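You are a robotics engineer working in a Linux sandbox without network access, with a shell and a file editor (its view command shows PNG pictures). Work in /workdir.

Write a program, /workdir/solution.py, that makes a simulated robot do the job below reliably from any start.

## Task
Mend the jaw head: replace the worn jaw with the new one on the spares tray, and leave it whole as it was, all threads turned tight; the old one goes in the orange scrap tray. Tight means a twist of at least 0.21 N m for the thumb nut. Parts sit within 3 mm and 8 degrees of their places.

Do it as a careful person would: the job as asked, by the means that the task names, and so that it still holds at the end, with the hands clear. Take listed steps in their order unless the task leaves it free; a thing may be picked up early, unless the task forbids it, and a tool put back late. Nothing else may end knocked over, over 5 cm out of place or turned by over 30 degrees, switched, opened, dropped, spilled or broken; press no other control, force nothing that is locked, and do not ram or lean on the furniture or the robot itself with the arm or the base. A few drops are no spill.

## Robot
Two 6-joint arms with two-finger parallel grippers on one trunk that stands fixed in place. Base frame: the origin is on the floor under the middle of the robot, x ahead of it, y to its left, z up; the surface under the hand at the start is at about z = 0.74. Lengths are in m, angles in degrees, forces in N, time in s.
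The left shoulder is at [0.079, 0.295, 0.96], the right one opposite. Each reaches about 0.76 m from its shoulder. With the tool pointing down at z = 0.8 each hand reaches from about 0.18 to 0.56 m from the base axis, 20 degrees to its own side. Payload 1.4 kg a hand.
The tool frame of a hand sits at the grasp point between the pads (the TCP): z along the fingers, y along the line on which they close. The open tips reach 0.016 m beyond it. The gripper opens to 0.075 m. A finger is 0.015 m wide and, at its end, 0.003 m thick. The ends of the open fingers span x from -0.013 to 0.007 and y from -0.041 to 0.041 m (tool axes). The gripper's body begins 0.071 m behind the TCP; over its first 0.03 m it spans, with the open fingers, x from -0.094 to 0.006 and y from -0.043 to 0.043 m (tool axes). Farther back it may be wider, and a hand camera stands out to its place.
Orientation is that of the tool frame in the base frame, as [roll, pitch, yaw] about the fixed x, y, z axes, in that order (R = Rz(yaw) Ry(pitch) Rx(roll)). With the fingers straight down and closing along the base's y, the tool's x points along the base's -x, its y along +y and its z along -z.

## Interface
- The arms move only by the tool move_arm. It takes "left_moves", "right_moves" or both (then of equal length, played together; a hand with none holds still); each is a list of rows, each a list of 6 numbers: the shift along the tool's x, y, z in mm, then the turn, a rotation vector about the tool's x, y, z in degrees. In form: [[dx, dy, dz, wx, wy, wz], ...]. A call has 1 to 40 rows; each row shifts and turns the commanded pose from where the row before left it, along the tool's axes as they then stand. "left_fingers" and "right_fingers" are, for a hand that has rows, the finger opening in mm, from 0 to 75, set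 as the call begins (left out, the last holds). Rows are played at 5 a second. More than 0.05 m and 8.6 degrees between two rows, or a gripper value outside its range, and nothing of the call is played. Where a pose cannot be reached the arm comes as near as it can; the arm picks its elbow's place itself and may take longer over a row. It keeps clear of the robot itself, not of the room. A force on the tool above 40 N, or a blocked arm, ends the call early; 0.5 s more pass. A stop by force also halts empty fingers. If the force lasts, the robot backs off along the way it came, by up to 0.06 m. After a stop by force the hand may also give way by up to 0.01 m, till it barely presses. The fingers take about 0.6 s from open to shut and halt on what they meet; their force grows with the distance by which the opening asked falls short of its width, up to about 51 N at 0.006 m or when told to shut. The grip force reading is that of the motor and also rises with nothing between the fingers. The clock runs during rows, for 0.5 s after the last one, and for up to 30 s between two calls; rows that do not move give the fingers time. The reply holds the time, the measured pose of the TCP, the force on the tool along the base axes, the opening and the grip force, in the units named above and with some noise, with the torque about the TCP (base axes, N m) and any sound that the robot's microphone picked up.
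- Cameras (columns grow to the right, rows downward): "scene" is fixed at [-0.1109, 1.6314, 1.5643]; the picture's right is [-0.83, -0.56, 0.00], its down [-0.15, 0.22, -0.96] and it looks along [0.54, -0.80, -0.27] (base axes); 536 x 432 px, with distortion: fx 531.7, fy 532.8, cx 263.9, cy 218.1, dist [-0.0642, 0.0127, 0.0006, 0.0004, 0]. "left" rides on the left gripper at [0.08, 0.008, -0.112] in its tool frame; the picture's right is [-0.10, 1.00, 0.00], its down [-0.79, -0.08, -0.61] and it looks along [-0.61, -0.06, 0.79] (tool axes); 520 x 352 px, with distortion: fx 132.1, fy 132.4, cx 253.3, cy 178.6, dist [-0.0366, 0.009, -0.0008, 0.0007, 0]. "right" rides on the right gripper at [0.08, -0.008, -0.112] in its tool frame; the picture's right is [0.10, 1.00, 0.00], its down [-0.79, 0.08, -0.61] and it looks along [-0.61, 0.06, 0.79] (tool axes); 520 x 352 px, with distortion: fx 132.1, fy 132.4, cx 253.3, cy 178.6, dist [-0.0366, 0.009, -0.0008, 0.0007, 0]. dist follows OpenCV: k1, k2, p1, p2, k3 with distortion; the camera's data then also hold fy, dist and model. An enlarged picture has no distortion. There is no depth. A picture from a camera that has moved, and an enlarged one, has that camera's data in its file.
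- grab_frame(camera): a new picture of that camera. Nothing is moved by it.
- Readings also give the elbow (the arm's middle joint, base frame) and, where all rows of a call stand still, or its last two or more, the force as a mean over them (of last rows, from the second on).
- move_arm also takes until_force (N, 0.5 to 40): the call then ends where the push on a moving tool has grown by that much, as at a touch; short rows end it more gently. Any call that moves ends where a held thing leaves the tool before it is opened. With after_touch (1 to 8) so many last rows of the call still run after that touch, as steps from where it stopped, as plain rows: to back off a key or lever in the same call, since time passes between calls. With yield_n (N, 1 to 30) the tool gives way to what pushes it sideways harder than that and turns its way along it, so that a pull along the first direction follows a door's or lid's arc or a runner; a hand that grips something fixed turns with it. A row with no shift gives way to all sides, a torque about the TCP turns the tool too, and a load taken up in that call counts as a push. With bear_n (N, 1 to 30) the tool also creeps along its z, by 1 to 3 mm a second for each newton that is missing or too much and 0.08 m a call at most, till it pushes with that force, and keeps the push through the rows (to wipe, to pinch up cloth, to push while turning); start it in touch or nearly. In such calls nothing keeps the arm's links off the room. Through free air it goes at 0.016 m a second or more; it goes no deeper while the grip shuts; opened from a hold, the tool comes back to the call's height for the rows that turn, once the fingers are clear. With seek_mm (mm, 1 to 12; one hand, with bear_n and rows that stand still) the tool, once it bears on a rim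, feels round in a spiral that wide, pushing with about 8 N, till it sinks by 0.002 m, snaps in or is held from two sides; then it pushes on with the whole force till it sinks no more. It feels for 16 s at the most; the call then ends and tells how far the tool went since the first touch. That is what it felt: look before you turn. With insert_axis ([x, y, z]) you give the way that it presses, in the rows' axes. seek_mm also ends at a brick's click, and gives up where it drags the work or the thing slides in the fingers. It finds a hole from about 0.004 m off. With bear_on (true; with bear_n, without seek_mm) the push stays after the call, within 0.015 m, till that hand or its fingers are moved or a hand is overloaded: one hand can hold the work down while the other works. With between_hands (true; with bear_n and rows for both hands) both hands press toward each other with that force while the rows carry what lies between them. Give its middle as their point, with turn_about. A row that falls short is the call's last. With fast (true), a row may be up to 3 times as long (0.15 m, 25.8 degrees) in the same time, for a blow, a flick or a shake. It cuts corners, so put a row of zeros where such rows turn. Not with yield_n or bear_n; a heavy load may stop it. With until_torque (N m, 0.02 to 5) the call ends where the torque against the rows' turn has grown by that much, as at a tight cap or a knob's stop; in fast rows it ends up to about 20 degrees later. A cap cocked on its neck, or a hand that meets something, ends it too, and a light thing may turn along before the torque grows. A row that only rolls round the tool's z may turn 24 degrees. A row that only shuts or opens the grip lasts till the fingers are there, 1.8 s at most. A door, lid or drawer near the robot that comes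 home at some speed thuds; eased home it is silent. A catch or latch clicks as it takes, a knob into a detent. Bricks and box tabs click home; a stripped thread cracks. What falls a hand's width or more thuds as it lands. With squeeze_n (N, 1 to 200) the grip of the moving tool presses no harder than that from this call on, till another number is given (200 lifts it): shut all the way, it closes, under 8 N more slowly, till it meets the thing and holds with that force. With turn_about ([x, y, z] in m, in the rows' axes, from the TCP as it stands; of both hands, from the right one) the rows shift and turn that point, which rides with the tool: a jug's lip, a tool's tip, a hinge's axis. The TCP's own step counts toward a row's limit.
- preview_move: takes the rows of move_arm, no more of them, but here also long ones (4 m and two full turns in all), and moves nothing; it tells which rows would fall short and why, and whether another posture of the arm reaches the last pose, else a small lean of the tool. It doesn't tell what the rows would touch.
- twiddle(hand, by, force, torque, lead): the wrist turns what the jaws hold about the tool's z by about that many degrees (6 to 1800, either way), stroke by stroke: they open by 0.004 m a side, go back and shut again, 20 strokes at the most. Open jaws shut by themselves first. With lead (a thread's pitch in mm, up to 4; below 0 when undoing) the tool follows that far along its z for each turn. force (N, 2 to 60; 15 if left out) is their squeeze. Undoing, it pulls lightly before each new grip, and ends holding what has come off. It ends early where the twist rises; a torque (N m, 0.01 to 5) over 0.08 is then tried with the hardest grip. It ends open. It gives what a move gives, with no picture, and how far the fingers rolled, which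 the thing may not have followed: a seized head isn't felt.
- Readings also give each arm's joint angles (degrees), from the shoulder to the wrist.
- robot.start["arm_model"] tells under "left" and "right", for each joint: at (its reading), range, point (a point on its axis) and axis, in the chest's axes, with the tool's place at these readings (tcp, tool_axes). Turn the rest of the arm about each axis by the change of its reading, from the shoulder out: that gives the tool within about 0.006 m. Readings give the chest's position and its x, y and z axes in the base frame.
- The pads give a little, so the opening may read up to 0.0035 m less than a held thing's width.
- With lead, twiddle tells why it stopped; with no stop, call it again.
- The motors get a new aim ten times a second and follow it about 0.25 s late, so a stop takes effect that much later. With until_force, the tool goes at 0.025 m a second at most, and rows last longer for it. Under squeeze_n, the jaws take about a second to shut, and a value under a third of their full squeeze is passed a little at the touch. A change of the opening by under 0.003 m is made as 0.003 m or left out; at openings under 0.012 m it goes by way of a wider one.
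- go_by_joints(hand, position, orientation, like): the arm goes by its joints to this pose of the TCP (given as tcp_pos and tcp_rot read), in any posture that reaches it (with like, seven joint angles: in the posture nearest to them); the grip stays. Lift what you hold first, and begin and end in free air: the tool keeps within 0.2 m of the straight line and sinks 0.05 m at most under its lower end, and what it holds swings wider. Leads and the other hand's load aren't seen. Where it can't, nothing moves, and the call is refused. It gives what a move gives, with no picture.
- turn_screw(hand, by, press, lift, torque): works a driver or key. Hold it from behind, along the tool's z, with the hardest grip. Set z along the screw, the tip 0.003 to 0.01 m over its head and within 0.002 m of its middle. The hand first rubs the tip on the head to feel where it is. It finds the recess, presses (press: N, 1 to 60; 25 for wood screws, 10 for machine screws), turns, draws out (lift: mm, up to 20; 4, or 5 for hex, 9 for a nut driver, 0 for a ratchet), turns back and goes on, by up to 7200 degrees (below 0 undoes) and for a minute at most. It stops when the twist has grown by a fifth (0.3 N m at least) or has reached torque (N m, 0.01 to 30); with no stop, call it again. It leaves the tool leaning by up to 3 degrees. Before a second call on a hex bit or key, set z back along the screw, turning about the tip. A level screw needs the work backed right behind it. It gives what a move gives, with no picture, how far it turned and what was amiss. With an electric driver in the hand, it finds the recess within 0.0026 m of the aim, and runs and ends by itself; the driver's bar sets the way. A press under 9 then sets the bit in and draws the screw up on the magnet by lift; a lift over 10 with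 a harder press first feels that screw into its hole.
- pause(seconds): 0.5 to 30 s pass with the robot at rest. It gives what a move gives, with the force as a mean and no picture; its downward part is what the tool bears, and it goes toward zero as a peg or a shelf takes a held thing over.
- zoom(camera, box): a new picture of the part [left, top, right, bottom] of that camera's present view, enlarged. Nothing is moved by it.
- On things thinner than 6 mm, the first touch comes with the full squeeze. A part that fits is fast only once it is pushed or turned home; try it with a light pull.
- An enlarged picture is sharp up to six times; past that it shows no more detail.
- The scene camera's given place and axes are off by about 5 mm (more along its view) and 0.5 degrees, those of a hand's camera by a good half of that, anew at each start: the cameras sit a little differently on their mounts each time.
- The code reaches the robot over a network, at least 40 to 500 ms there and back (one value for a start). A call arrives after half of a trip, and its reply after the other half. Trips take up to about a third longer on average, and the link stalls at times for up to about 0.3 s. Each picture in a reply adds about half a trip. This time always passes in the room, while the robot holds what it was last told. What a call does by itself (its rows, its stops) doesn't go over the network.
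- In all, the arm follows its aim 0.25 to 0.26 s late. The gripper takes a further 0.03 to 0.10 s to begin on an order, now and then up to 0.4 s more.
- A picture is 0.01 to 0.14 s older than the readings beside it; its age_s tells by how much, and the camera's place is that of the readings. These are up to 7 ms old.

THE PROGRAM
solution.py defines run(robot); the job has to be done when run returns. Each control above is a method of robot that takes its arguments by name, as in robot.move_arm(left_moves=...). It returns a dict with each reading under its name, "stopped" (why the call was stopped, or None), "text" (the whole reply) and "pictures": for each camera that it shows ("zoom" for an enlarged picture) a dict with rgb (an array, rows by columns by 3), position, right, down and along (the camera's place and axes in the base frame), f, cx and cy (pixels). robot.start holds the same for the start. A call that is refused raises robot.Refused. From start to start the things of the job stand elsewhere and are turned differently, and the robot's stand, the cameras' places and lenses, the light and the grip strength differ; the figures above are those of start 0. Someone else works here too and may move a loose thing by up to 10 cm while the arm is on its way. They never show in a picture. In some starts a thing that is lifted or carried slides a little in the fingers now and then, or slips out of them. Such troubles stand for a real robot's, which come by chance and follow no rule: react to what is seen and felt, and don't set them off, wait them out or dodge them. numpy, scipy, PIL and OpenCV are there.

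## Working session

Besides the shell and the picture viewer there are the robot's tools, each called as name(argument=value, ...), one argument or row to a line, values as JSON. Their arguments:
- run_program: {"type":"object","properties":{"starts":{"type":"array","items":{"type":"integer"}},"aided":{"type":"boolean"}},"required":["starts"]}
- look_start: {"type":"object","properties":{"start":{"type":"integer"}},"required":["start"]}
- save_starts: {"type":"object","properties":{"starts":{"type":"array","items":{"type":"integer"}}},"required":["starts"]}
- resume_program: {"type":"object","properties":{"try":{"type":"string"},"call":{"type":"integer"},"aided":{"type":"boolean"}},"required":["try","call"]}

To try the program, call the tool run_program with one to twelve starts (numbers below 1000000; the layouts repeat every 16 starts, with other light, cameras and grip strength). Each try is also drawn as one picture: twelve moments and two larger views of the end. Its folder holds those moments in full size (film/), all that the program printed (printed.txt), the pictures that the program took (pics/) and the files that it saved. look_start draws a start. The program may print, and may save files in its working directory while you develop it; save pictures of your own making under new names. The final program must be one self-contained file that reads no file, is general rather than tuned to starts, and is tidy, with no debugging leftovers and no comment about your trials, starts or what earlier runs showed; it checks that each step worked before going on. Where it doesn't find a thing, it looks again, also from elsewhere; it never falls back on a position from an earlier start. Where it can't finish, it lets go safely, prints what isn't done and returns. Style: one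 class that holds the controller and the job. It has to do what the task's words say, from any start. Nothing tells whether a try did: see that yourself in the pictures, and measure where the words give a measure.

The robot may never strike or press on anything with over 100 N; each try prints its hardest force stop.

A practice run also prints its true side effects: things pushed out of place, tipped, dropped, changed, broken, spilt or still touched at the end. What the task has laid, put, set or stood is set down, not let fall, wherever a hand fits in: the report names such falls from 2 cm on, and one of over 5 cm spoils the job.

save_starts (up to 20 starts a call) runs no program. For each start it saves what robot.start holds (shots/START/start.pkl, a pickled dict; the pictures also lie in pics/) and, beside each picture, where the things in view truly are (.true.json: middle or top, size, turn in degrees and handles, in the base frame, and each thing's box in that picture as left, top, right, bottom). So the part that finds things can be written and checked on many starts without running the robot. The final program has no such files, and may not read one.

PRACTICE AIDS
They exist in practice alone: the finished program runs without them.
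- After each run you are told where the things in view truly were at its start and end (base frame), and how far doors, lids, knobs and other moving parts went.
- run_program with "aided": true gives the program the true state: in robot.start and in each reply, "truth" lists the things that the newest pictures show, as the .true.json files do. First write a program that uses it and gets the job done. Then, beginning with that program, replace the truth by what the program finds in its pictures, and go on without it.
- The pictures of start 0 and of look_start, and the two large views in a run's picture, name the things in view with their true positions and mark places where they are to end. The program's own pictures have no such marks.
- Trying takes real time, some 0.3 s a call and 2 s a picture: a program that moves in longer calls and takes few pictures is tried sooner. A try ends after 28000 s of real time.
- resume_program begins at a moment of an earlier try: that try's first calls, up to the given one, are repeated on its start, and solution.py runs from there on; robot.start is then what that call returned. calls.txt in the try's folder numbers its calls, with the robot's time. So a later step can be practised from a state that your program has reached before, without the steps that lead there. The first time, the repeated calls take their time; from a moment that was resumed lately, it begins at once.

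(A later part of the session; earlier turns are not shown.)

```bash
cd /workdir; wc dev/*.py; cat dev/vis.py
```

```text
   40   147  2554 dev/ba.py
   58   374  3237 dev/base.py
    7    22   435 dev/build.py
   63   436  3780 dev/dbg.py
   12    40   666 dev/fing.py
   31   124  2183 dev/fit_fingers.py
   36    95  2683 dev/fit_open.py
   34   134  2751 dev/fit_open2.py
   33    73  2397 dev/geo.py
  473  2822 24232 dev/job.py
   27    68  1257 dev/kin.py
   87   675  4360 dev/parts.py
   11    38   537 dev/sheet.py
   27   100  1718 dev/tools.py
  343  2478 16755 dev/vis.py
   27   210  1506 dev/x1.py
   23   234  1898 dev/x2.py
   18   162  1416 dev/x3.py
   36   252  1862 dev/x4.py
 1386  8484 76227 total
from types import SimpleNamespace

import cv2
import numpy as np
from scipy.optimize import least_squares
from scipy.spatial import ConvexHull
from scipy.spatial.transform import Rotation

# ---------------------------------------------------------------- rigid motions (4 x 4, mm)

def frame(p=(0, 0, 0), yaw=0.0, R=None):
    c, s = np.cos(np.radians(yaw)), np.sin(np.radians(yaw))
    T = np.array([[c, -s, 0, p[0]], [s, c, 0, p[1]], [0, 0, 1, p[2]], [0, 0, 0, 1]], float)
    if R is not None:
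        T[:3, :3] = R
    return T

def turn(rotvec):
    return frame(R=cv2.Rodrigues(np.radians(np.array(rotvec, float)))[0])

def inv(T):
    return frame(-T[:3, :3].T @ T[:3, 3], R=T[:3, :3].T)

def apply(T, points):
    return np.asarray(points, float) @ T[:3, :3].T + T[:3, 3]

def twist(T):
    """Shift (mm) and rotation vector (degrees) of T."""
    return np.r_[T[:3, 3], Rotation.from_matrix(T[:3, :3]).as_rotvec(degrees=True)]

def untwist(v):
    return frame(v[:3]) @ turn(v[3:])

def raised(T, height):
    return frame([0, 0, height]) @ T

def heading(T):
    return np.degrees(np.arctan2(T[1, 0], T[0, 0]))

def lean(T):
    return np.degrees(np.arccos(np.clip(T[2, 2], -1, 1)))

def wrap(angle, period=360.0):
    return (angle + period / 2) % period - period / 2

# ---------------------------------------------------------------- shapes

def rect(x0, x1, y0, y1):
    return np.array([[x0, y0], [x1, y0], [x1, y1], [x0, y1]], float)

def ngon(x, y, r, n=16):
    a = np.arange(n) * 2 * np.pi / n
    return np.c_[x + r * np.cos(a), y + r * np.sin(a)]

def segment(a, b, n=None, step=3.0):
    """Edge samples (point, tangent) along a straight edge."""
    a, b = np.array(a, float), np.array(b, float)
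    length = np.linalg.norm(b - a)
    n = n or max(2, int(length / step))
    return np.c_[a + np.outer((np.arange(n) + .5) / n, b - a), np.tile((b - a) / length, (n, 1))]

def loop(poly, z, n=None, step=3.0):
    return np.vstack([segment([*a, z], [*b, z], n, step) for a, b in zip(poly, np.roll(poly, -1, 0))])

def uprights(poly, z0, z1, n=3):
    return np.vstack([segment([*a, z0], [*a, z1], n) for a in poly])

def circle(x, y, r, z, n=24):
    a = (np.arange(n) + .5) * 2 * np.pi / n
    c, s, o = np.cos(a), np.sin(a), np.zeros(n)
    return np.c_[x + r * c, y + r * s, z + o, -s, c, o]

def prism(poly, z0, z1):
    """Half spaces (normal, offset) of an upright convex prism."""
    d = np.roll(poly, -1, 0) - poly
    n = np.c_[d[:, 1], -d[:, 0]] / np.linalg.norm(d, axis=1)[:, None]
    return np.vstack([np.c_[n, np.zeros(len(n)), (n * poly).sum(1)], [0, 0, 1, z1], [0, 0, -1, -z0]])

def shape(edges=(), rods=(), solids=()):
    """Sharp edges, upright cylinders (x, y, r, z0, z1) and the convex solids that hide things."""
    solids = list(solids) + [prism(ngon(x, y, r), z0, z1) for x, y, r, z0, z1 in rods]
    return dict(edges=np.vstack(edges) if len(edges) else np.zeros((0, 6)), rods=list(rods), solids=solids)

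def moved_solids(solids, T):
    return [np.c_[s[:, :3] @ T[:3, :3].T, s[:, 3] + s[:, :3] @ T[:3, :3].T @ T[:3, 3]] for s in solids]

def merge(*placed):
    """One shape out of (shape, upright pose) pairs."""
    edges, rods, solids = [], [], []
    for s, T in placed:
        edges.append(np.c_[apply(T, s['edges'][:, :3]), s['edges'][:, 3:] @ T[:3, :3].T])
        rods += [(*apply(T, [x, y, 0])[:2], r, z0 + T[2, 3], z1 + T[2, 3]) for x, y, r, z0, z1 in s['rods']]
        solids += moved_solids(s['solids'], T)
    return dict(edges=np.vstack(edges), rods=rods, solids=solids)

def outline(s, eye, n=5):
    """The shape's edge samples, with the cylinders' flanks as seen from eye."""
    rows = [s['edges']]
    for x, y, r, z0, z1 in s['rods']:
        d = eye[:2] - [x, y]
        half = np.arccos(min(1.0, r / np.linalg.norm(d)))
        for a in np.arctan2(d[1], d[0]) + np.array([half, -half]):
            u, v = x + r * np.cos(a), y + r * np.sin(a)
            rows.append(segment([u, v, z0], [u, v, z1], n))
    return np.vstack(rows)

def hidden(points, eye, solids, slack=0.35):
    """Which points have one of the solids between them and the eye."""
    if not solids or not len(points):
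        return np.zeros(len(points), bool)
    planes = np.vstack(solids).astype(np.float32)
    first = np.cumsum([0] + [len(s) for s in solids[:-1]])
    room = planes[:, 3] - np.float32(slack) - points.astype(np.float32) @ planes[:, :3].T
    rate = (eye - points).astype(np.float32) @ planes[:, :3].T
    rate[np.abs(rate) < 1e-6] = 1e-6
    t = room / rate
    enter = np.maximum.reduceat(np.where(rate < 0, t, 0), first, axis=1)
    leave = np.minimum.reduceat(np.where(rate > 0, t, 1), first, axis=1)
    return (np.minimum(leave, 1) > np.maximum(enter, 0)).any(1)

# ---------------------------------------------------------------- pictures

def camera_pose(pic):
    R = Rotation.from_matrix(np.c_[pic['right'], pic['down'], pic['along']]).as_matrix()
    return frame(np.array(pic['position']) * 1000, R=R)

def pixels(pic, P):
    """Pixels of points that are given in the camera's frame."""
    z = np.maximum(P[..., 2], 1e-3)
    x, y = P[..., 0] / z, P[..., 1] / z
    if pic.get('dist') is not None:
        k1, k2, p1, p2, k3 = pic['dist']
        r2 = np.minimum(x * x + y * y, 9.0)
        g = 1 + r2 * (k1 + r2 * (k2 + r2 * k3))
        x, y = x * g + 2 * p1 * x * y + p2 * (r2 + 2 * x * x), y * g + p1 * (r2 + 2 * y * y) + 2 * p2 * x * y
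    return np.stack([pic['cx'] + pic['f'] * x, pic['cy'] + pic.get('fy', pic['f']) * y], -1)

def inside(pic, uv, margin=3):
    h, w = pic['rgb'].shape[:2]
    return (uv[..., 0] > margin) & (uv[..., 0] < w - 1 - margin) & (uv[..., 1] > margin) & (uv[..., 1] < h - 1 - margin)

def tones(pic):
    """Brightness and two colour differences, on a scale on which dark edges count too."""
    if 'tones' not in pic:
        r, g, b = cv2.split(np.log(cv2.GaussianBlur(pic['rgb'].astype(np.float32), (0, 0), 0.7) + 25))
        pic['tones'] = cv2.merge([(r + 2 * g + b) / 4, r - g, 0.7 * (g - b)])
        pic['grain'] = 0.008 + 1.2 * np.percentile(np.linalg.norm(np.diff(pic['tones'], axis=1), axis=2), 50)
    return pic['tones']

def sample(image, uv):
    uv = uv.astype(np.float32)
    return cv2.remap(image, uv[..., 0], uv[..., 1], cv2.INTER_LINEAR, borderMode=cv2.BORDER_REPLICATE)

def project_edges(pic, T, edges):
    """Pixels, unit normals and camera-frame points of edge samples; T leads into the camera's frame."""
    P = apply(T, edges[:, :3])
    uv = pixels(pic, P)
    t = pixels(pic, P + 0.1 * edges[:, 3:] @ T[:3, :3].T) - uv
    t /= np.linalg.norm(t, axis=1)[:, None] + 1e-12
    return uv, np.c_[t[:, 1], -t[:, 0]], P

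def edge_pull(pic, uv, normal, sigma):
    """For each sample: the way along its normal to the edge nearby (pixels), and how clear that edge is (0..1)."""
    step = 0.5 if sigma < 2 else 1.0
    reach = int(np.ceil((2.5 * sigma + 1.5) / step))
    s = np.arange(-reach, reach + 1) * step
    along = np.c_[-normal[:, 1], normal[:, 0]]
    line = uv[:, None] + normal[:, None] * s[None, :, None]
    profile = sum(sample(tones(pic), line + k * along[:, None]) for k in (-3, -1.5, 0, 1.5, 3)) / 5
    slope = np.linalg.norm(profile[:, 2:] - profile[:, :-2], axis=2) / (2 * step)
    a, b, c = slope[:, :-2], slope[:, 1:-1], slope[:, 2:]
    place = s[2:-2] + step * np.clip((a - c) / np.minimum(2 * (a - 2 * b + c), -1e-9), -.5, .5)
    weight = ((b >= a) & (b > c)) * b ** 4 / (b ** 4 + pic['grain'] ** 4) * np.sqrt(b / 0.06) * np.exp(-0.5 * (place / sigma) ** 2)
    total = weight.sum(1)
    return (weight * place).sum(1) / (total + 1e-9), total / (total + 0.25)

def seen_edges(pic, T, s, blockers=()):
    """The shape's edge samples that are in plain view; blockers are solids in the camera's frame."""
    eye = inv(T)[:3, 3]
    edges = outline(s, eye)
    P = apply(T, edges[:, :3])
    sight = edges[:, :3] - eye
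    endwise = np.abs((sight * edges[:, 3:]).sum(1)) > 0.97 * np.linalg.norm(sight, axis=1)
    edges = edges[(P[:, 2] > 15) & inside(pic, pixels(pic, P), 5) & ~endwise]
    edges = edges[~hidden(edges[:, :3], eye, s['solids'])]
    return edges[~hidden(apply(T, edges[:, :3]), np.zeros(3), list(blockers))]

def refine(shots, T, blockers=(), reach=6.0, give=(10, 10, 10, 5, 5, 5), anchor=None):
    """Fits the pose T (shape to camera) to the edges in (picture, shape) pairs.

    reach: how far to look for an edge at first (pixels).
    give: how far (mm, degrees, in the shape's axes) the pose may be expected to lie from the anchor.
    Returns the pose, the share of the samples that lie on an edge, and their number."""
    anchor = T if anchor is None else anchor
    prior = np.diag(1 / np.array(give, float) ** 2)
    nudges = [untwist(0.01 * d) for d in np.eye(6)]
    sigmas = [*np.geomspace(reach, 1, int(np.ceil(3 * np.log(reach))) + 1), 1.0]
    for k, sigma in enumerate(sigmas):
        if k % 3 == 0 or k == len(sigmas) - 1:
            visible = [(pic, seen_edges(pic, T, s, blockers)) for pic, s in shots]
            visible = [(pic, edges) for pic, edges in visible if len(edges)]
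            if not visible:
                return T, 0.0, 0
        for _ in range(2):
            rows, pulls = [], []
            for pic, edges in visible:
                uv, normal, _ = project_edges(pic, T, edges)
                pulls.append(edge_pull(pic, uv, normal, sigma))
                rows.append(np.stack([((pixels(pic, apply(T @ d, edges[:, :3])) - uv) * normal).sum(1) * 100 for d in nudges], 1))
            J, (pull, clear) = np.vstack(rows), np.hstack(pulls)
            w = clear / (1 + (pull / sigma) ** 2) / (2 * sigma) ** 2
            off = twist(inv(anchor) @ T)
            T = T @ untwist(np.linalg.solve(J.T @ (J * w[:, None]) + prior, J.T @ (w * pull) - prior @ off))
    return T, float(np.mean((clear > 0.3) & (np.abs(pull) < 1.2))), len(pull)

def edge_maps(pic, spread):
    """For eight directions of the normal: how near each pixel lies to a clear edge of that direction (0..1)."""
    t = cv2.GaussianBlur(tones(pic), (0, 0), 0.8)
    gx, gy = cv2.Sobel(t, -1, 1, 0) / 8, cv2.Sobel(t, -1, 0, 1) / 8
    c, s, power = (gx * gx - gy * gy).sum(2), (2 * gx * gy).sum(2), (gx * gx + gy * gy).sum(2)
    norm = np.hypot(c, s) + 1e-12
    strength = power / (power + (1.5 * pic['grain']) ** 2)
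    disc = cv2.getStructuringElement(cv2.MORPH_ELLIPSE, (2 * spread + 1,) * 2)
    maps = []
    for a in np.arange(8) * np.pi / 4:
        match = np.maximum(0, (c * np.cos(a) + s * np.sin(a)) / norm) ** 3 * strength
        maps.append(cv2.GaussianBlur(cv2.dilate(match.astype(np.float32), disc), (0, 0), 0.7 * spread))
    maps = np.array(maps)
    return maps - 0.5 * maps.mean(0)

def search(pic, view, s, guesses, radius, step, blockers=(), keep=4):
    """Slides each guessed pose (world) level over the table; gives the poses whose edges match best.

    view leads from the world into the camera's frame."""
    ticks = np.arange(-(radius // step), radius // step + 1) * step
    shifts = np.array([(x, y, 0) for x in ticks for y in ticks if np.hypot(x, y) <= radius + 1e-6], float)
    depth = max(40.0, (view @ guesses[0])[2, 3])
    maps = edge_maps(pic, int(np.clip(round(0.4 * step * pic['f'] / depth), 1, 6)))
    h, w = maps.shape[1:]
    found = []
    for guess in guesses:
        edges = seen_edges(pic, view @ guess, s, blockers)
        if len(edges) < 20:
            continue
        _, normal, P = project_edges(pic, view @ guess, edges[::max(1, len(edges) // 200)])
        way = np.round(np.arctan2(normal[:, 1], normal[:, 0]) * 8 / np.pi).astype(int) % 8
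        uv = pixels(pic, P + (shifts @ view[:3, :3].T)[:, None])
        u, v = np.clip(uv[..., 0] + .5, 0, w - 1).astype(int), np.clip(uv[..., 1] + .5, 0, h - 1).astype(int)
        score = (maps[way, v, u] * inside(pic, uv)).mean(1)
        found += [(score[i], frame(shifts[i]) @ guess) for i in np.argsort(-score)[:12]]
    best = []
    for _, T in sorted(found, key=lambda f: -f[0]):
        gaps = [twist(inv(B) @ T) for B in best]
        if all(np.linalg.norm(g[:3]) > 2.1 * step or np.linalg.norm(g[3:]) > 25 for g in gaps):
            best.append(T)
            if len(best) == keep:
                break
    return best

def colours(pic):
    """Masks of the colours that matter here, judged against the grey of the table."""
    if 'colours' not in pic:
        r, g, b = cv2.split(np.log(cv2.GaussianBlur(pic['rgb'].astype(np.float32), (0, 0), 0.8) + 6))
        warm, yellow = r - g, g - b
        grey = (np.abs(warm) < 0.2) & (np.abs(yellow) < 0.25)
        if grey.mean() > 0.1:
            warm, yellow = warm - np.median(warm[grey]), yellow - np.median(yellow[grey])
        pic['colours'] = dict(red=(warm > 0.35) & (yellow < 0.55 * warm),
                              orange=(warm > 0.55) & (yellow > 0.55 * warm) & (yellow < 1.8 * warm),
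                              brass=(yellow > 0.4) & (warm > 0.05) & (warm < 0.62 * yellow),
                              green=(warm < -0.3) & (yellow > 0.1))
    return pic['colours']

def on_plane(pic, camera, uv, z):
    """Where the rays through these pixels meet the level plane at height z."""
    K = np.array([[pic['f'], 0, pic['cx']], [0, pic.get('fy', pic['f']), pic['cy']], [0, 0, 1]])
    dist = np.zeros(5) if pic.get('dist') is None else np.array(pic['dist'], float)
    xy = cv2.undistortPoints(np.array(uv, float).reshape(-1, 1, 2), K, dist).reshape(-1, 2)
    rays = np.c_[xy, np.ones(len(xy))] @ camera[:3, :3].T
    return camera[:3, 3] + rays * ((z - camera[2, 3]) / np.minimum(rays[:, 2], -1e-3))[:, None]

def plan_view(pic, camera, image, middle, half, cell, z):
    """The image as seen from above on the plane at height z, and which cells the picture covers."""
    ticks = np.arange(-half, half + cell / 2, cell)
    grid = np.stack(np.broadcast_arrays(middle[0] + ticks[:, None], middle[1] + ticks[None, :], float(z)), -1)
    P = apply(inv(camera), grid)
    uv = pixels(pic, P)
    seen = inside(pic, uv, 1) & (P[..., 2] > 0.3 * np.linalg.norm(P, axis=-1))
    return sample(image.astype(np.float32), uv), seen, grid

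def patches(pic, camera, colour, middle, half, z, cell=3.0, join=9.0):
    """Middle and area (mm2) of the patches of a colour on the plane at height z, the largest first."""
    mask, seen, grid = plan_view(pic, camera, colours(pic)[colour], middle, half, cell, z)
    mask = (mask > 0.5) & seen
    count, labels = cv2.connectedComponents(cv2.dilate(mask.astype(np.uint8), np.ones((int(join / cell) | 1,) * 2)))
    cells = [grid[(labels == k) & mask] for k in range(1, count)]
    return sorted(((c.mean(0), len(c) * cell ** 2) for c in cells), key=lambda f: -f[1])

# ---------------------------------------------------------------- kinematics

def forward(arm, q):
    """Tool pose in the base frame for six joint angles, and its Jacobian (per degree)."""
    T, axes, points = np.eye(4), [], []
    for axis, point, angle in zip(arm.axes, arm.points, q - arm.rest):
        axes.append(T[:3, :3] @ axis)
        points.append(apply(T, point))
        step = turn(axis * angle)
        step[:3, 3] = point - step[:3, :3] @ point
        T = T @ step
    T = T @ arm.tcp
    axes = np.array(axes)
    return T, np.vstack([np.radians(np.cross(axes, T[:3, 3] - np.array(points))).T, axes.T])

def difference(A, B):
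    """Shift and turn (about the pose's own point, in the outer axes) that lead from pose B to pose A."""
    return np.r_[A[:3, 3] - B[:3, 3], twist(frame(R=A[:3, :3] @ B[:3, :3].T))[3:]]

def nudged(T, d):
    return frame(T[:3, 3] + d[:3], R=turn(d[3:])[:3, :3] @ T[:3, :3])

def inverse(arm, T, q):
    """Joint angles near q for a tool pose, and how many degrees are left to the nearest limit (below 0: out of reach)."""
    q, scale = np.array(q, float), np.array([1, 1, 1, 3, 3, 3])
    for _ in range(25):
        now, J = forward(arm, q)
        error = difference(T, now) * scale
        if np.linalg.norm(error) < 0.02:
            return q, min((q - arm.limits[:, 0]).min(), (arm.limits[:, 1] - q).min())
        J = J * scale[:, None]
        step = np.linalg.solve(J.T @ J + 0.01 * np.eye(6), J.T @ error)
        q += step * min(1, 25 / np.abs(step).max())
    return q, -np.linalg.norm(error)

def pointing(point, yaw, tilt, pad=(1, 0, 10)):
    """Tool pose with the pads at the point, the camera behind as seen along yaw, and the fingers raised forward by tilt."""
    return frame(point, yaw) @ turn([0, -tilt, 0]) @ frame(R=np.diag([-1., 1, -1])) @ frame(-np.array(pad, float))

def bearing(T):
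    """The yaw of a tool pose, as pointing takes it."""
    return np.degrees(np.arctan2(-T[0, 1], T[1, 1]))

def prism_corners(poly, z0, z1):
    return np.array([[x, y, z] for x, y in poly for z in (z0, z1)], float)
```

```bash
cd /workdir; cat dev/parts.py; cat dev/dbg.py dev/build.py dev/tools.py
```

```text
from vis import *

# ---------------------------------------------------------------- the parts (mm, each standing on z = 0)

STUDS = (-70.0, 70.0)
POCKETS = (45.0, 135.0, -135.0, -45.0)
PITCH = 1.25


def hull(points):
    faces = np.unique(ConvexHull(points).equations.round(5), axis=0)
    return np.c_[faces[:, :3], -faces[:, 3]]


def octagon(x, y, corner):
    half = np.array([[corner - x, -y], [x - corner, -y], [x, corner - y], [x, y - corner]], float)
    return np.vstack([half, -half])


def jaw_seat(angle):
    return frame([0, 0, 20], angle) @ frame([30, 0, 0])


def base_shape():
    plate = rect(-58, 78, -92, 92)
    edges = [loop(plate, 16.1, step=5), loop(plate, 4.3, step=5), circle(66.5, 0, 5.3, 64.4, 8)]
    rods = [(66.5, 0, 5.5, 20, 64)]
    for y in STUDS:
        side = np.sign(y)
        edges += [circle(0, y, 9, 20, 16), circle(0, y, 9, 65, 20), circle(0, y, 3.1, 85.3, 10), circle(0, side * 104, 4.7, 7.8, 10),
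                  loop(rect(-12, 12, *sorted([side * 92, side * 114])), 4, 4)]
        rods += [(0, y, 9, 20, 65), (0, y, 3.9, 65, 83.5)]
    walls = [prism(rect(*r), 0, 6.5) for r in ((-10, 18, 10.6, 14.6), (-10, 18, -14.6, -10.6), (17.6, 21.6, -15, 15))]
    return shape(edges, rods, [prism(plate, 0, 17)] + [s for a in POCKETS for s in moved_solids(walls, jaw_seat(a))])


def nut_shape():
    return shape([circle(0, 0, 15, 4.5, 32), circle(0, 0, 15, 13.7, 32), circle(0, 0, 4.1, 14, 12)], [(0, 0, 15, 4.3, 14)])


def bridge_shape():
    plate = rect(-21.2, 21.2, -86, 86)
    edges = [loop(plate, 0.6, step=4), loop(plate, 7.9, step=4), circle(0, 0, 19.8, 29.8, 36), circle(0, 0, 20, 8, 36)]
    return shape(edges + [circle(0, y, 4.2, 8, 12) for y in STUDS], [(0, 0, 20, 8, 30)], [prism(plate, 0, 8)])


def ring_shape():
    tab, slot = rect(-88, -53, -7, 7), np.c_[octagon(9.1, 4.35, 2.7), np.zeros(8)]
    edges = [circle(0, 0, 53.7, 0, 80), circle(0, 0, 53.7, 8, 80), circle(0, 0, 16.3, 8, 24), circle(-79, 0, 6, 32, 14)]
    edges += [loop(apply(frame(yaw=a) @ frame([-24.1, 24.1, 0], 4.8), slot)[:, :2], 8) for a in (0, 90, 180, 270)]
    for z in (0, 8):
        edges += [segment([*a, z], [*b, z]) for a, b in zip(tab[[2, 3, 0]], tab[[3, 0, 1]])]
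    return shape(edges, [(0, 0, 53.7, 0, 8), (-79, 0, 7, 8, 30)], [prism(tab, 0, 8)])


def jaw_shape():
    body = np.array([[-17, -5.4], [-11.1, -10], [17, -10], [17, 10], [-11.1, 10], [-17, 5.4]], float)
    edges = [loop(body, 0), loop(body, 36), uprights(body, 0, 36, 10), circle(4, 0, 4, 36, 12), circle(4, 0, 4, 41.7, 12)]
    return shape(edges, [(4, 0, 4, 36, 41.7)], [prism(body, 0, 36)])


def finger_shape(gap):
    """The outlines of both fingers in the tool's frame, as the hand's camera sees them."""
    far = [(-10.7, 0, 8), (-17.9, 0.07, 0), (-31.4, 1.0, -15), (-49.2, 2.16, -35)]
    outer = [(6.57, 2.59, 15), (6.55, 3.96, 8), (6.47, 5.39, 0), (6.75, 7.54, -12.84), (6.74, 16.84, -35), (6.98, 24.9, -55)]
    tip = [(5.6, 0.5, 16), (5.6, 2, 16)]
    lines = [(np.array(line) + [0, gap / 2, 0]) * [1, side, 1] for line in (far, outer, tip) for side in (1, -1)]
    return shape([segment(a, b, 6) for line in lines for a, b in zip(line, line[1:])])


def gripper_solids(gap):
    """What the gripper hides, a little enlarged, in the tool's frame."""
    tip = [(8, -1, 17), (8, 4, 17), (-3, -1, 17), (-3, 4, 17), (8, -1, -14), (8, 9, -14), (-31, -1, -14), (-31, 5, -14)]
    root = [(8, -1, -12), (8, 9, -12), (-29, -1, -12), (-29, 5, -12), (8, 0, -71), (8, 33, -71), (-75, 1, -71), (-75, 25, -71)]
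    fingers = [hull((np.array(p) + [0, gap / 2, 0]) * [1, side, 1]) for p in (tip, root) for side in (1, -1)]
    return fingers + [prism(rect(-94, 9, -65, 65), -220, -62)]


BASE = base_shape()

# pad: where the fingers take it; yaws: from which sides; width: between the fingers; weight (N) and its middle;
# entry: how far it slides down to its seat.
KINDS = dict(
    nut=dict(shape=nut_shape(), pad=(0, 0, 9), yaws=(0,), width=30, weight=0.7, middle=(0, 0, 8), entry=12.3),
    bridge=dict(shape=bridge_shape(), pad=(0, 0, 19), yaws=(0,), width=40, weight=2.4, middle=(0, 0, 9), entry=20.3),
    ring=dict(shape=ring_shape(), pad=(-79, 0, 21), yaws=(-80, 80), width=14, weight=1.9, middle=(-12, 0, 5), entry=7.0),
    jaw=dict(shape=jaw_shape(), pad=(1, 0, 23), yaws=(180, 0), width=20, weight=1.9, middle=(0, 0, 18), entry=8.0))
import base64, pickle, sys, time, traceback, zlib
from PIL import Image
np.set_printoptions(precision=2, suppress=True, linewidth=200)
class Counted:
    def __init__(s, robot, n=0): s._r = robot; s.n = n; s.truth = {}
    def __getattr__(s, k):
        a = getattr(s._r, k)
        if callable(a) and k != 'Refused':
            def f(**kw):
                s.n += 1; r = a(**kw)
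                if r.get('truth'): s.truth = r['truth']
                return r
            return f
        return a
class Dbg(JawHeadJob):
    n = 0; keep = True
    def __init__(self, robot, blob=None):
        if blob is None:
            super().__init__(Counted(robot))
        else:
            n, d = pickle.loads(zlib.decompress(base64.b64decode(blob)))
            self.__dict__.update(d); self.robot = Counted(robot, n)
            for p in self.parts.values(): p.__dict__.update(KINDS[p.kind])
            for a in self.arms: a.__dict__.setdefault('load', 0.0)
            self.__dict__.setdefault('active', self.worker); self.__dict__.setdefault('trays', {})
        self.t0 = time.time()
    def checkpoint(self, tag):
        saved = [(a.lens, a.finger_shots) for a in self.arms]
        for a in self.arms:
            a.lens = {k: (np.zeros_like(v) if k == 'rgb' else v) for k, v in a.lens.items() if k not in ('tones', 'colours', 'truth')}; a.finger_shots = []
        d = {k: v for k, v in self.__dict__.items() if k != 'robot'}
        d['reading'] = {k: v for k, v in self.reading.items() if k not in ('pictures', 'truth')}
        open('ck_%s.txt' % tag.replace(' ', '_'), 'w').write('%d %s' % (self.robot.n, base64.b64encode(zlib.compress(pickle.dumps((self.robot.n, d)))).decode()))
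        for a, s in zip(self.arms, saved): a.lens, a.finger_shots = s
        self.log('CHECKPOINT', tag, 'call', self.robot.n, 'real', int(time.time() - self.t0))
    def log(self, *a):
        with open('log.txt', 'a') as f:
            print('%6.1f' % self.reading['clock'], *[round(float(x), 2) if isinstance(x, (float, np.floating)) else x for x in a], file=f)
    def show(self, tag, pic, T, s, blockers=()):
        img = pic['rgb'].copy(); E = seen_edges(pic, T, s, blockers)
        if len(E):
            uv, nn, P = project_edges(pic, T, E); pull, c = edge_pull(pic, uv, nn, 1.0)
            for (u, v), ok in zip(uv, (c > .3) & (abs(pull) < 1.2)): img[int(v + .5), int(u + .5)] = (0, 255, 0) if ok else (255, 0, 255)
        Dbg.n += 1; name = 'd%03d_%s' % (Dbg.n, tag.replace(' ', '_'))
        Image.fromarray(img).save(name + '.jpg', quality=88)
        if Dbg.keep:
            pickle.dump(dict(pic={k: (v if k != 'rgb' else cv2.imencode('.png', v)[1]) for k, v in pic.items() if k not in ('tones', 'colours')}, T=T, blockers=[b.astype(np.float32) for b in blockers],
                             cams={a.side: self.camera(a) for a in self.arms}, mounts={a.side: a.mount for a in self.arms}, truth=self.robot.truth), open(name + '.pkl', 'wb'))
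        self.log('   pic', name)
    def state(self, arm, tag=''):
        r = self.reading; h = arm.side
        self.log(tag, 'tool', self.tool(arm)[:3, 3], 'lag', difference(self.tool(arm), self.aim(arm)), 'F', r[h + '_ft_force'], 'T', r[h + '_ft_torque'], 'gap', self.gap(arm), r[h + '_finger_force'], *self.extra())
    def extra(self):
        return [l for l in self.reading['text'].split('\n') if not l.startswith(('clock', 'left_', 'right_', 'chest', 'head pan', 'left joints allow', 'right joints allow'))]
    def play(self, arm, path, fingers=None, **o):
        ok = super().play(arm, path, fingers, **o)
        if self.extra() or not ok: self.state(arm, 'NOTE')
        return ok
def guarded(f):
    def run(robot):
        try: f(robot)
        except Exception: print(traceback.format_exc()[-900:])
    return run
import sys,re
def body(f): return re.sub(r'^from (vis|parts|job) import \*\n','',open('/workdir/dev/'+f).read(),flags=re.M)
blob='None'
if len(sys.argv)>2:
    n,b=open(sys.argv[2]).read().split(); blob=repr(b); print('resume at call',n)
src=body('vis.py')+body('parts.py')+body('job.py')+'\n'+body('dbg.py')+'\nBLOB = '+blob+'\n'+open(sys.argv[1]).read()
open('/workdir/solution.py','w').write(src); compile(src,'solution.py','exec')
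import pickle, sys
sys.path.insert(0,'/workdir/dev')
from job import *
from PIL import Image, ImageDraw
np.set_printoptions(precision=2, suppress=True, linewidth=200)
def load(f):
    d=pickle.load(open(f,'rb')); d['pic']['rgb']=cv2.imdecode(d['pic']['rgb'],1); return d
def plan(d,z,half,cell=0.2,mid=(0,0),yaw=0,gamma=0.6,T=None):
    cam=inv(frame(yaw=yaw))@inv(d['T'] if T is None else T)
    img,seen,grid=plan_view(d['pic'],cam,d['pic']['rgb'],mid,half,cell,z)
    img=(255*(img/255)**gamma*seen[...,None]).astype(np.uint8)   # rows = x, cols = y
    im=Image.fromarray(np.ascontiguousarray(img.transpose(1,0,2)[::-1])); dr=ImageDraw.Draw(im,'RGBA'); n=im.size[0]
    for v in range(-200,201,5):
        u=(v-mid[0]+half)/cell; w=n-1-(v-mid[1]+half)/cell; a=110 if v%10==0 else 40
        dr.line([(u,0),(u,n)],fill=(0,255,255,a)); dr.line([(0,w),(n,w)],fill=(0,255,255,a))
        if v%10==0: dr.text((u+2,2),str(v),fill=(255,255,0,255)); dr.text((2,w),str(v),fill=(255,255,0,255))
    return im
def overlay(pic,T,s,blockers=(),scale=2,gamma=0.7):
    img=cv2.resize((255*(pic['rgb']/255.)**gamma).astype(np.uint8),None,fx=scale,fy=scale,interpolation=cv2.INTER_CUBIC); E=seen_edges(pic,T,s,blockers)
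    if len(E):
        uv,nn,P=project_edges(pic,T,E); pull,c=edge_pull(pic,uv,nn,1.0)
        for (u,v),ok in zip(uv,(c>.3)&(abs(pull)<1.2)): cv2.circle(img,(int((u+.5)*scale),int((v+.5)*scale)),1,(0,255,0) if ok else (255,0,255),-1)
    return Image.fromarray(img)
def sheet(ims,cols,out='/tmp/s.png'):
    w=max(i.size[0] for i in ims); h=max(i.size[1] for i in ims); S=Image.new('RGB',(w*cols,h*((len(ims)+cols-1)//cols)))
    for k,i in enumerate(ims): S.paste(i,((k%cols)*w,(k//cols)*h))
    S.save(out)
```

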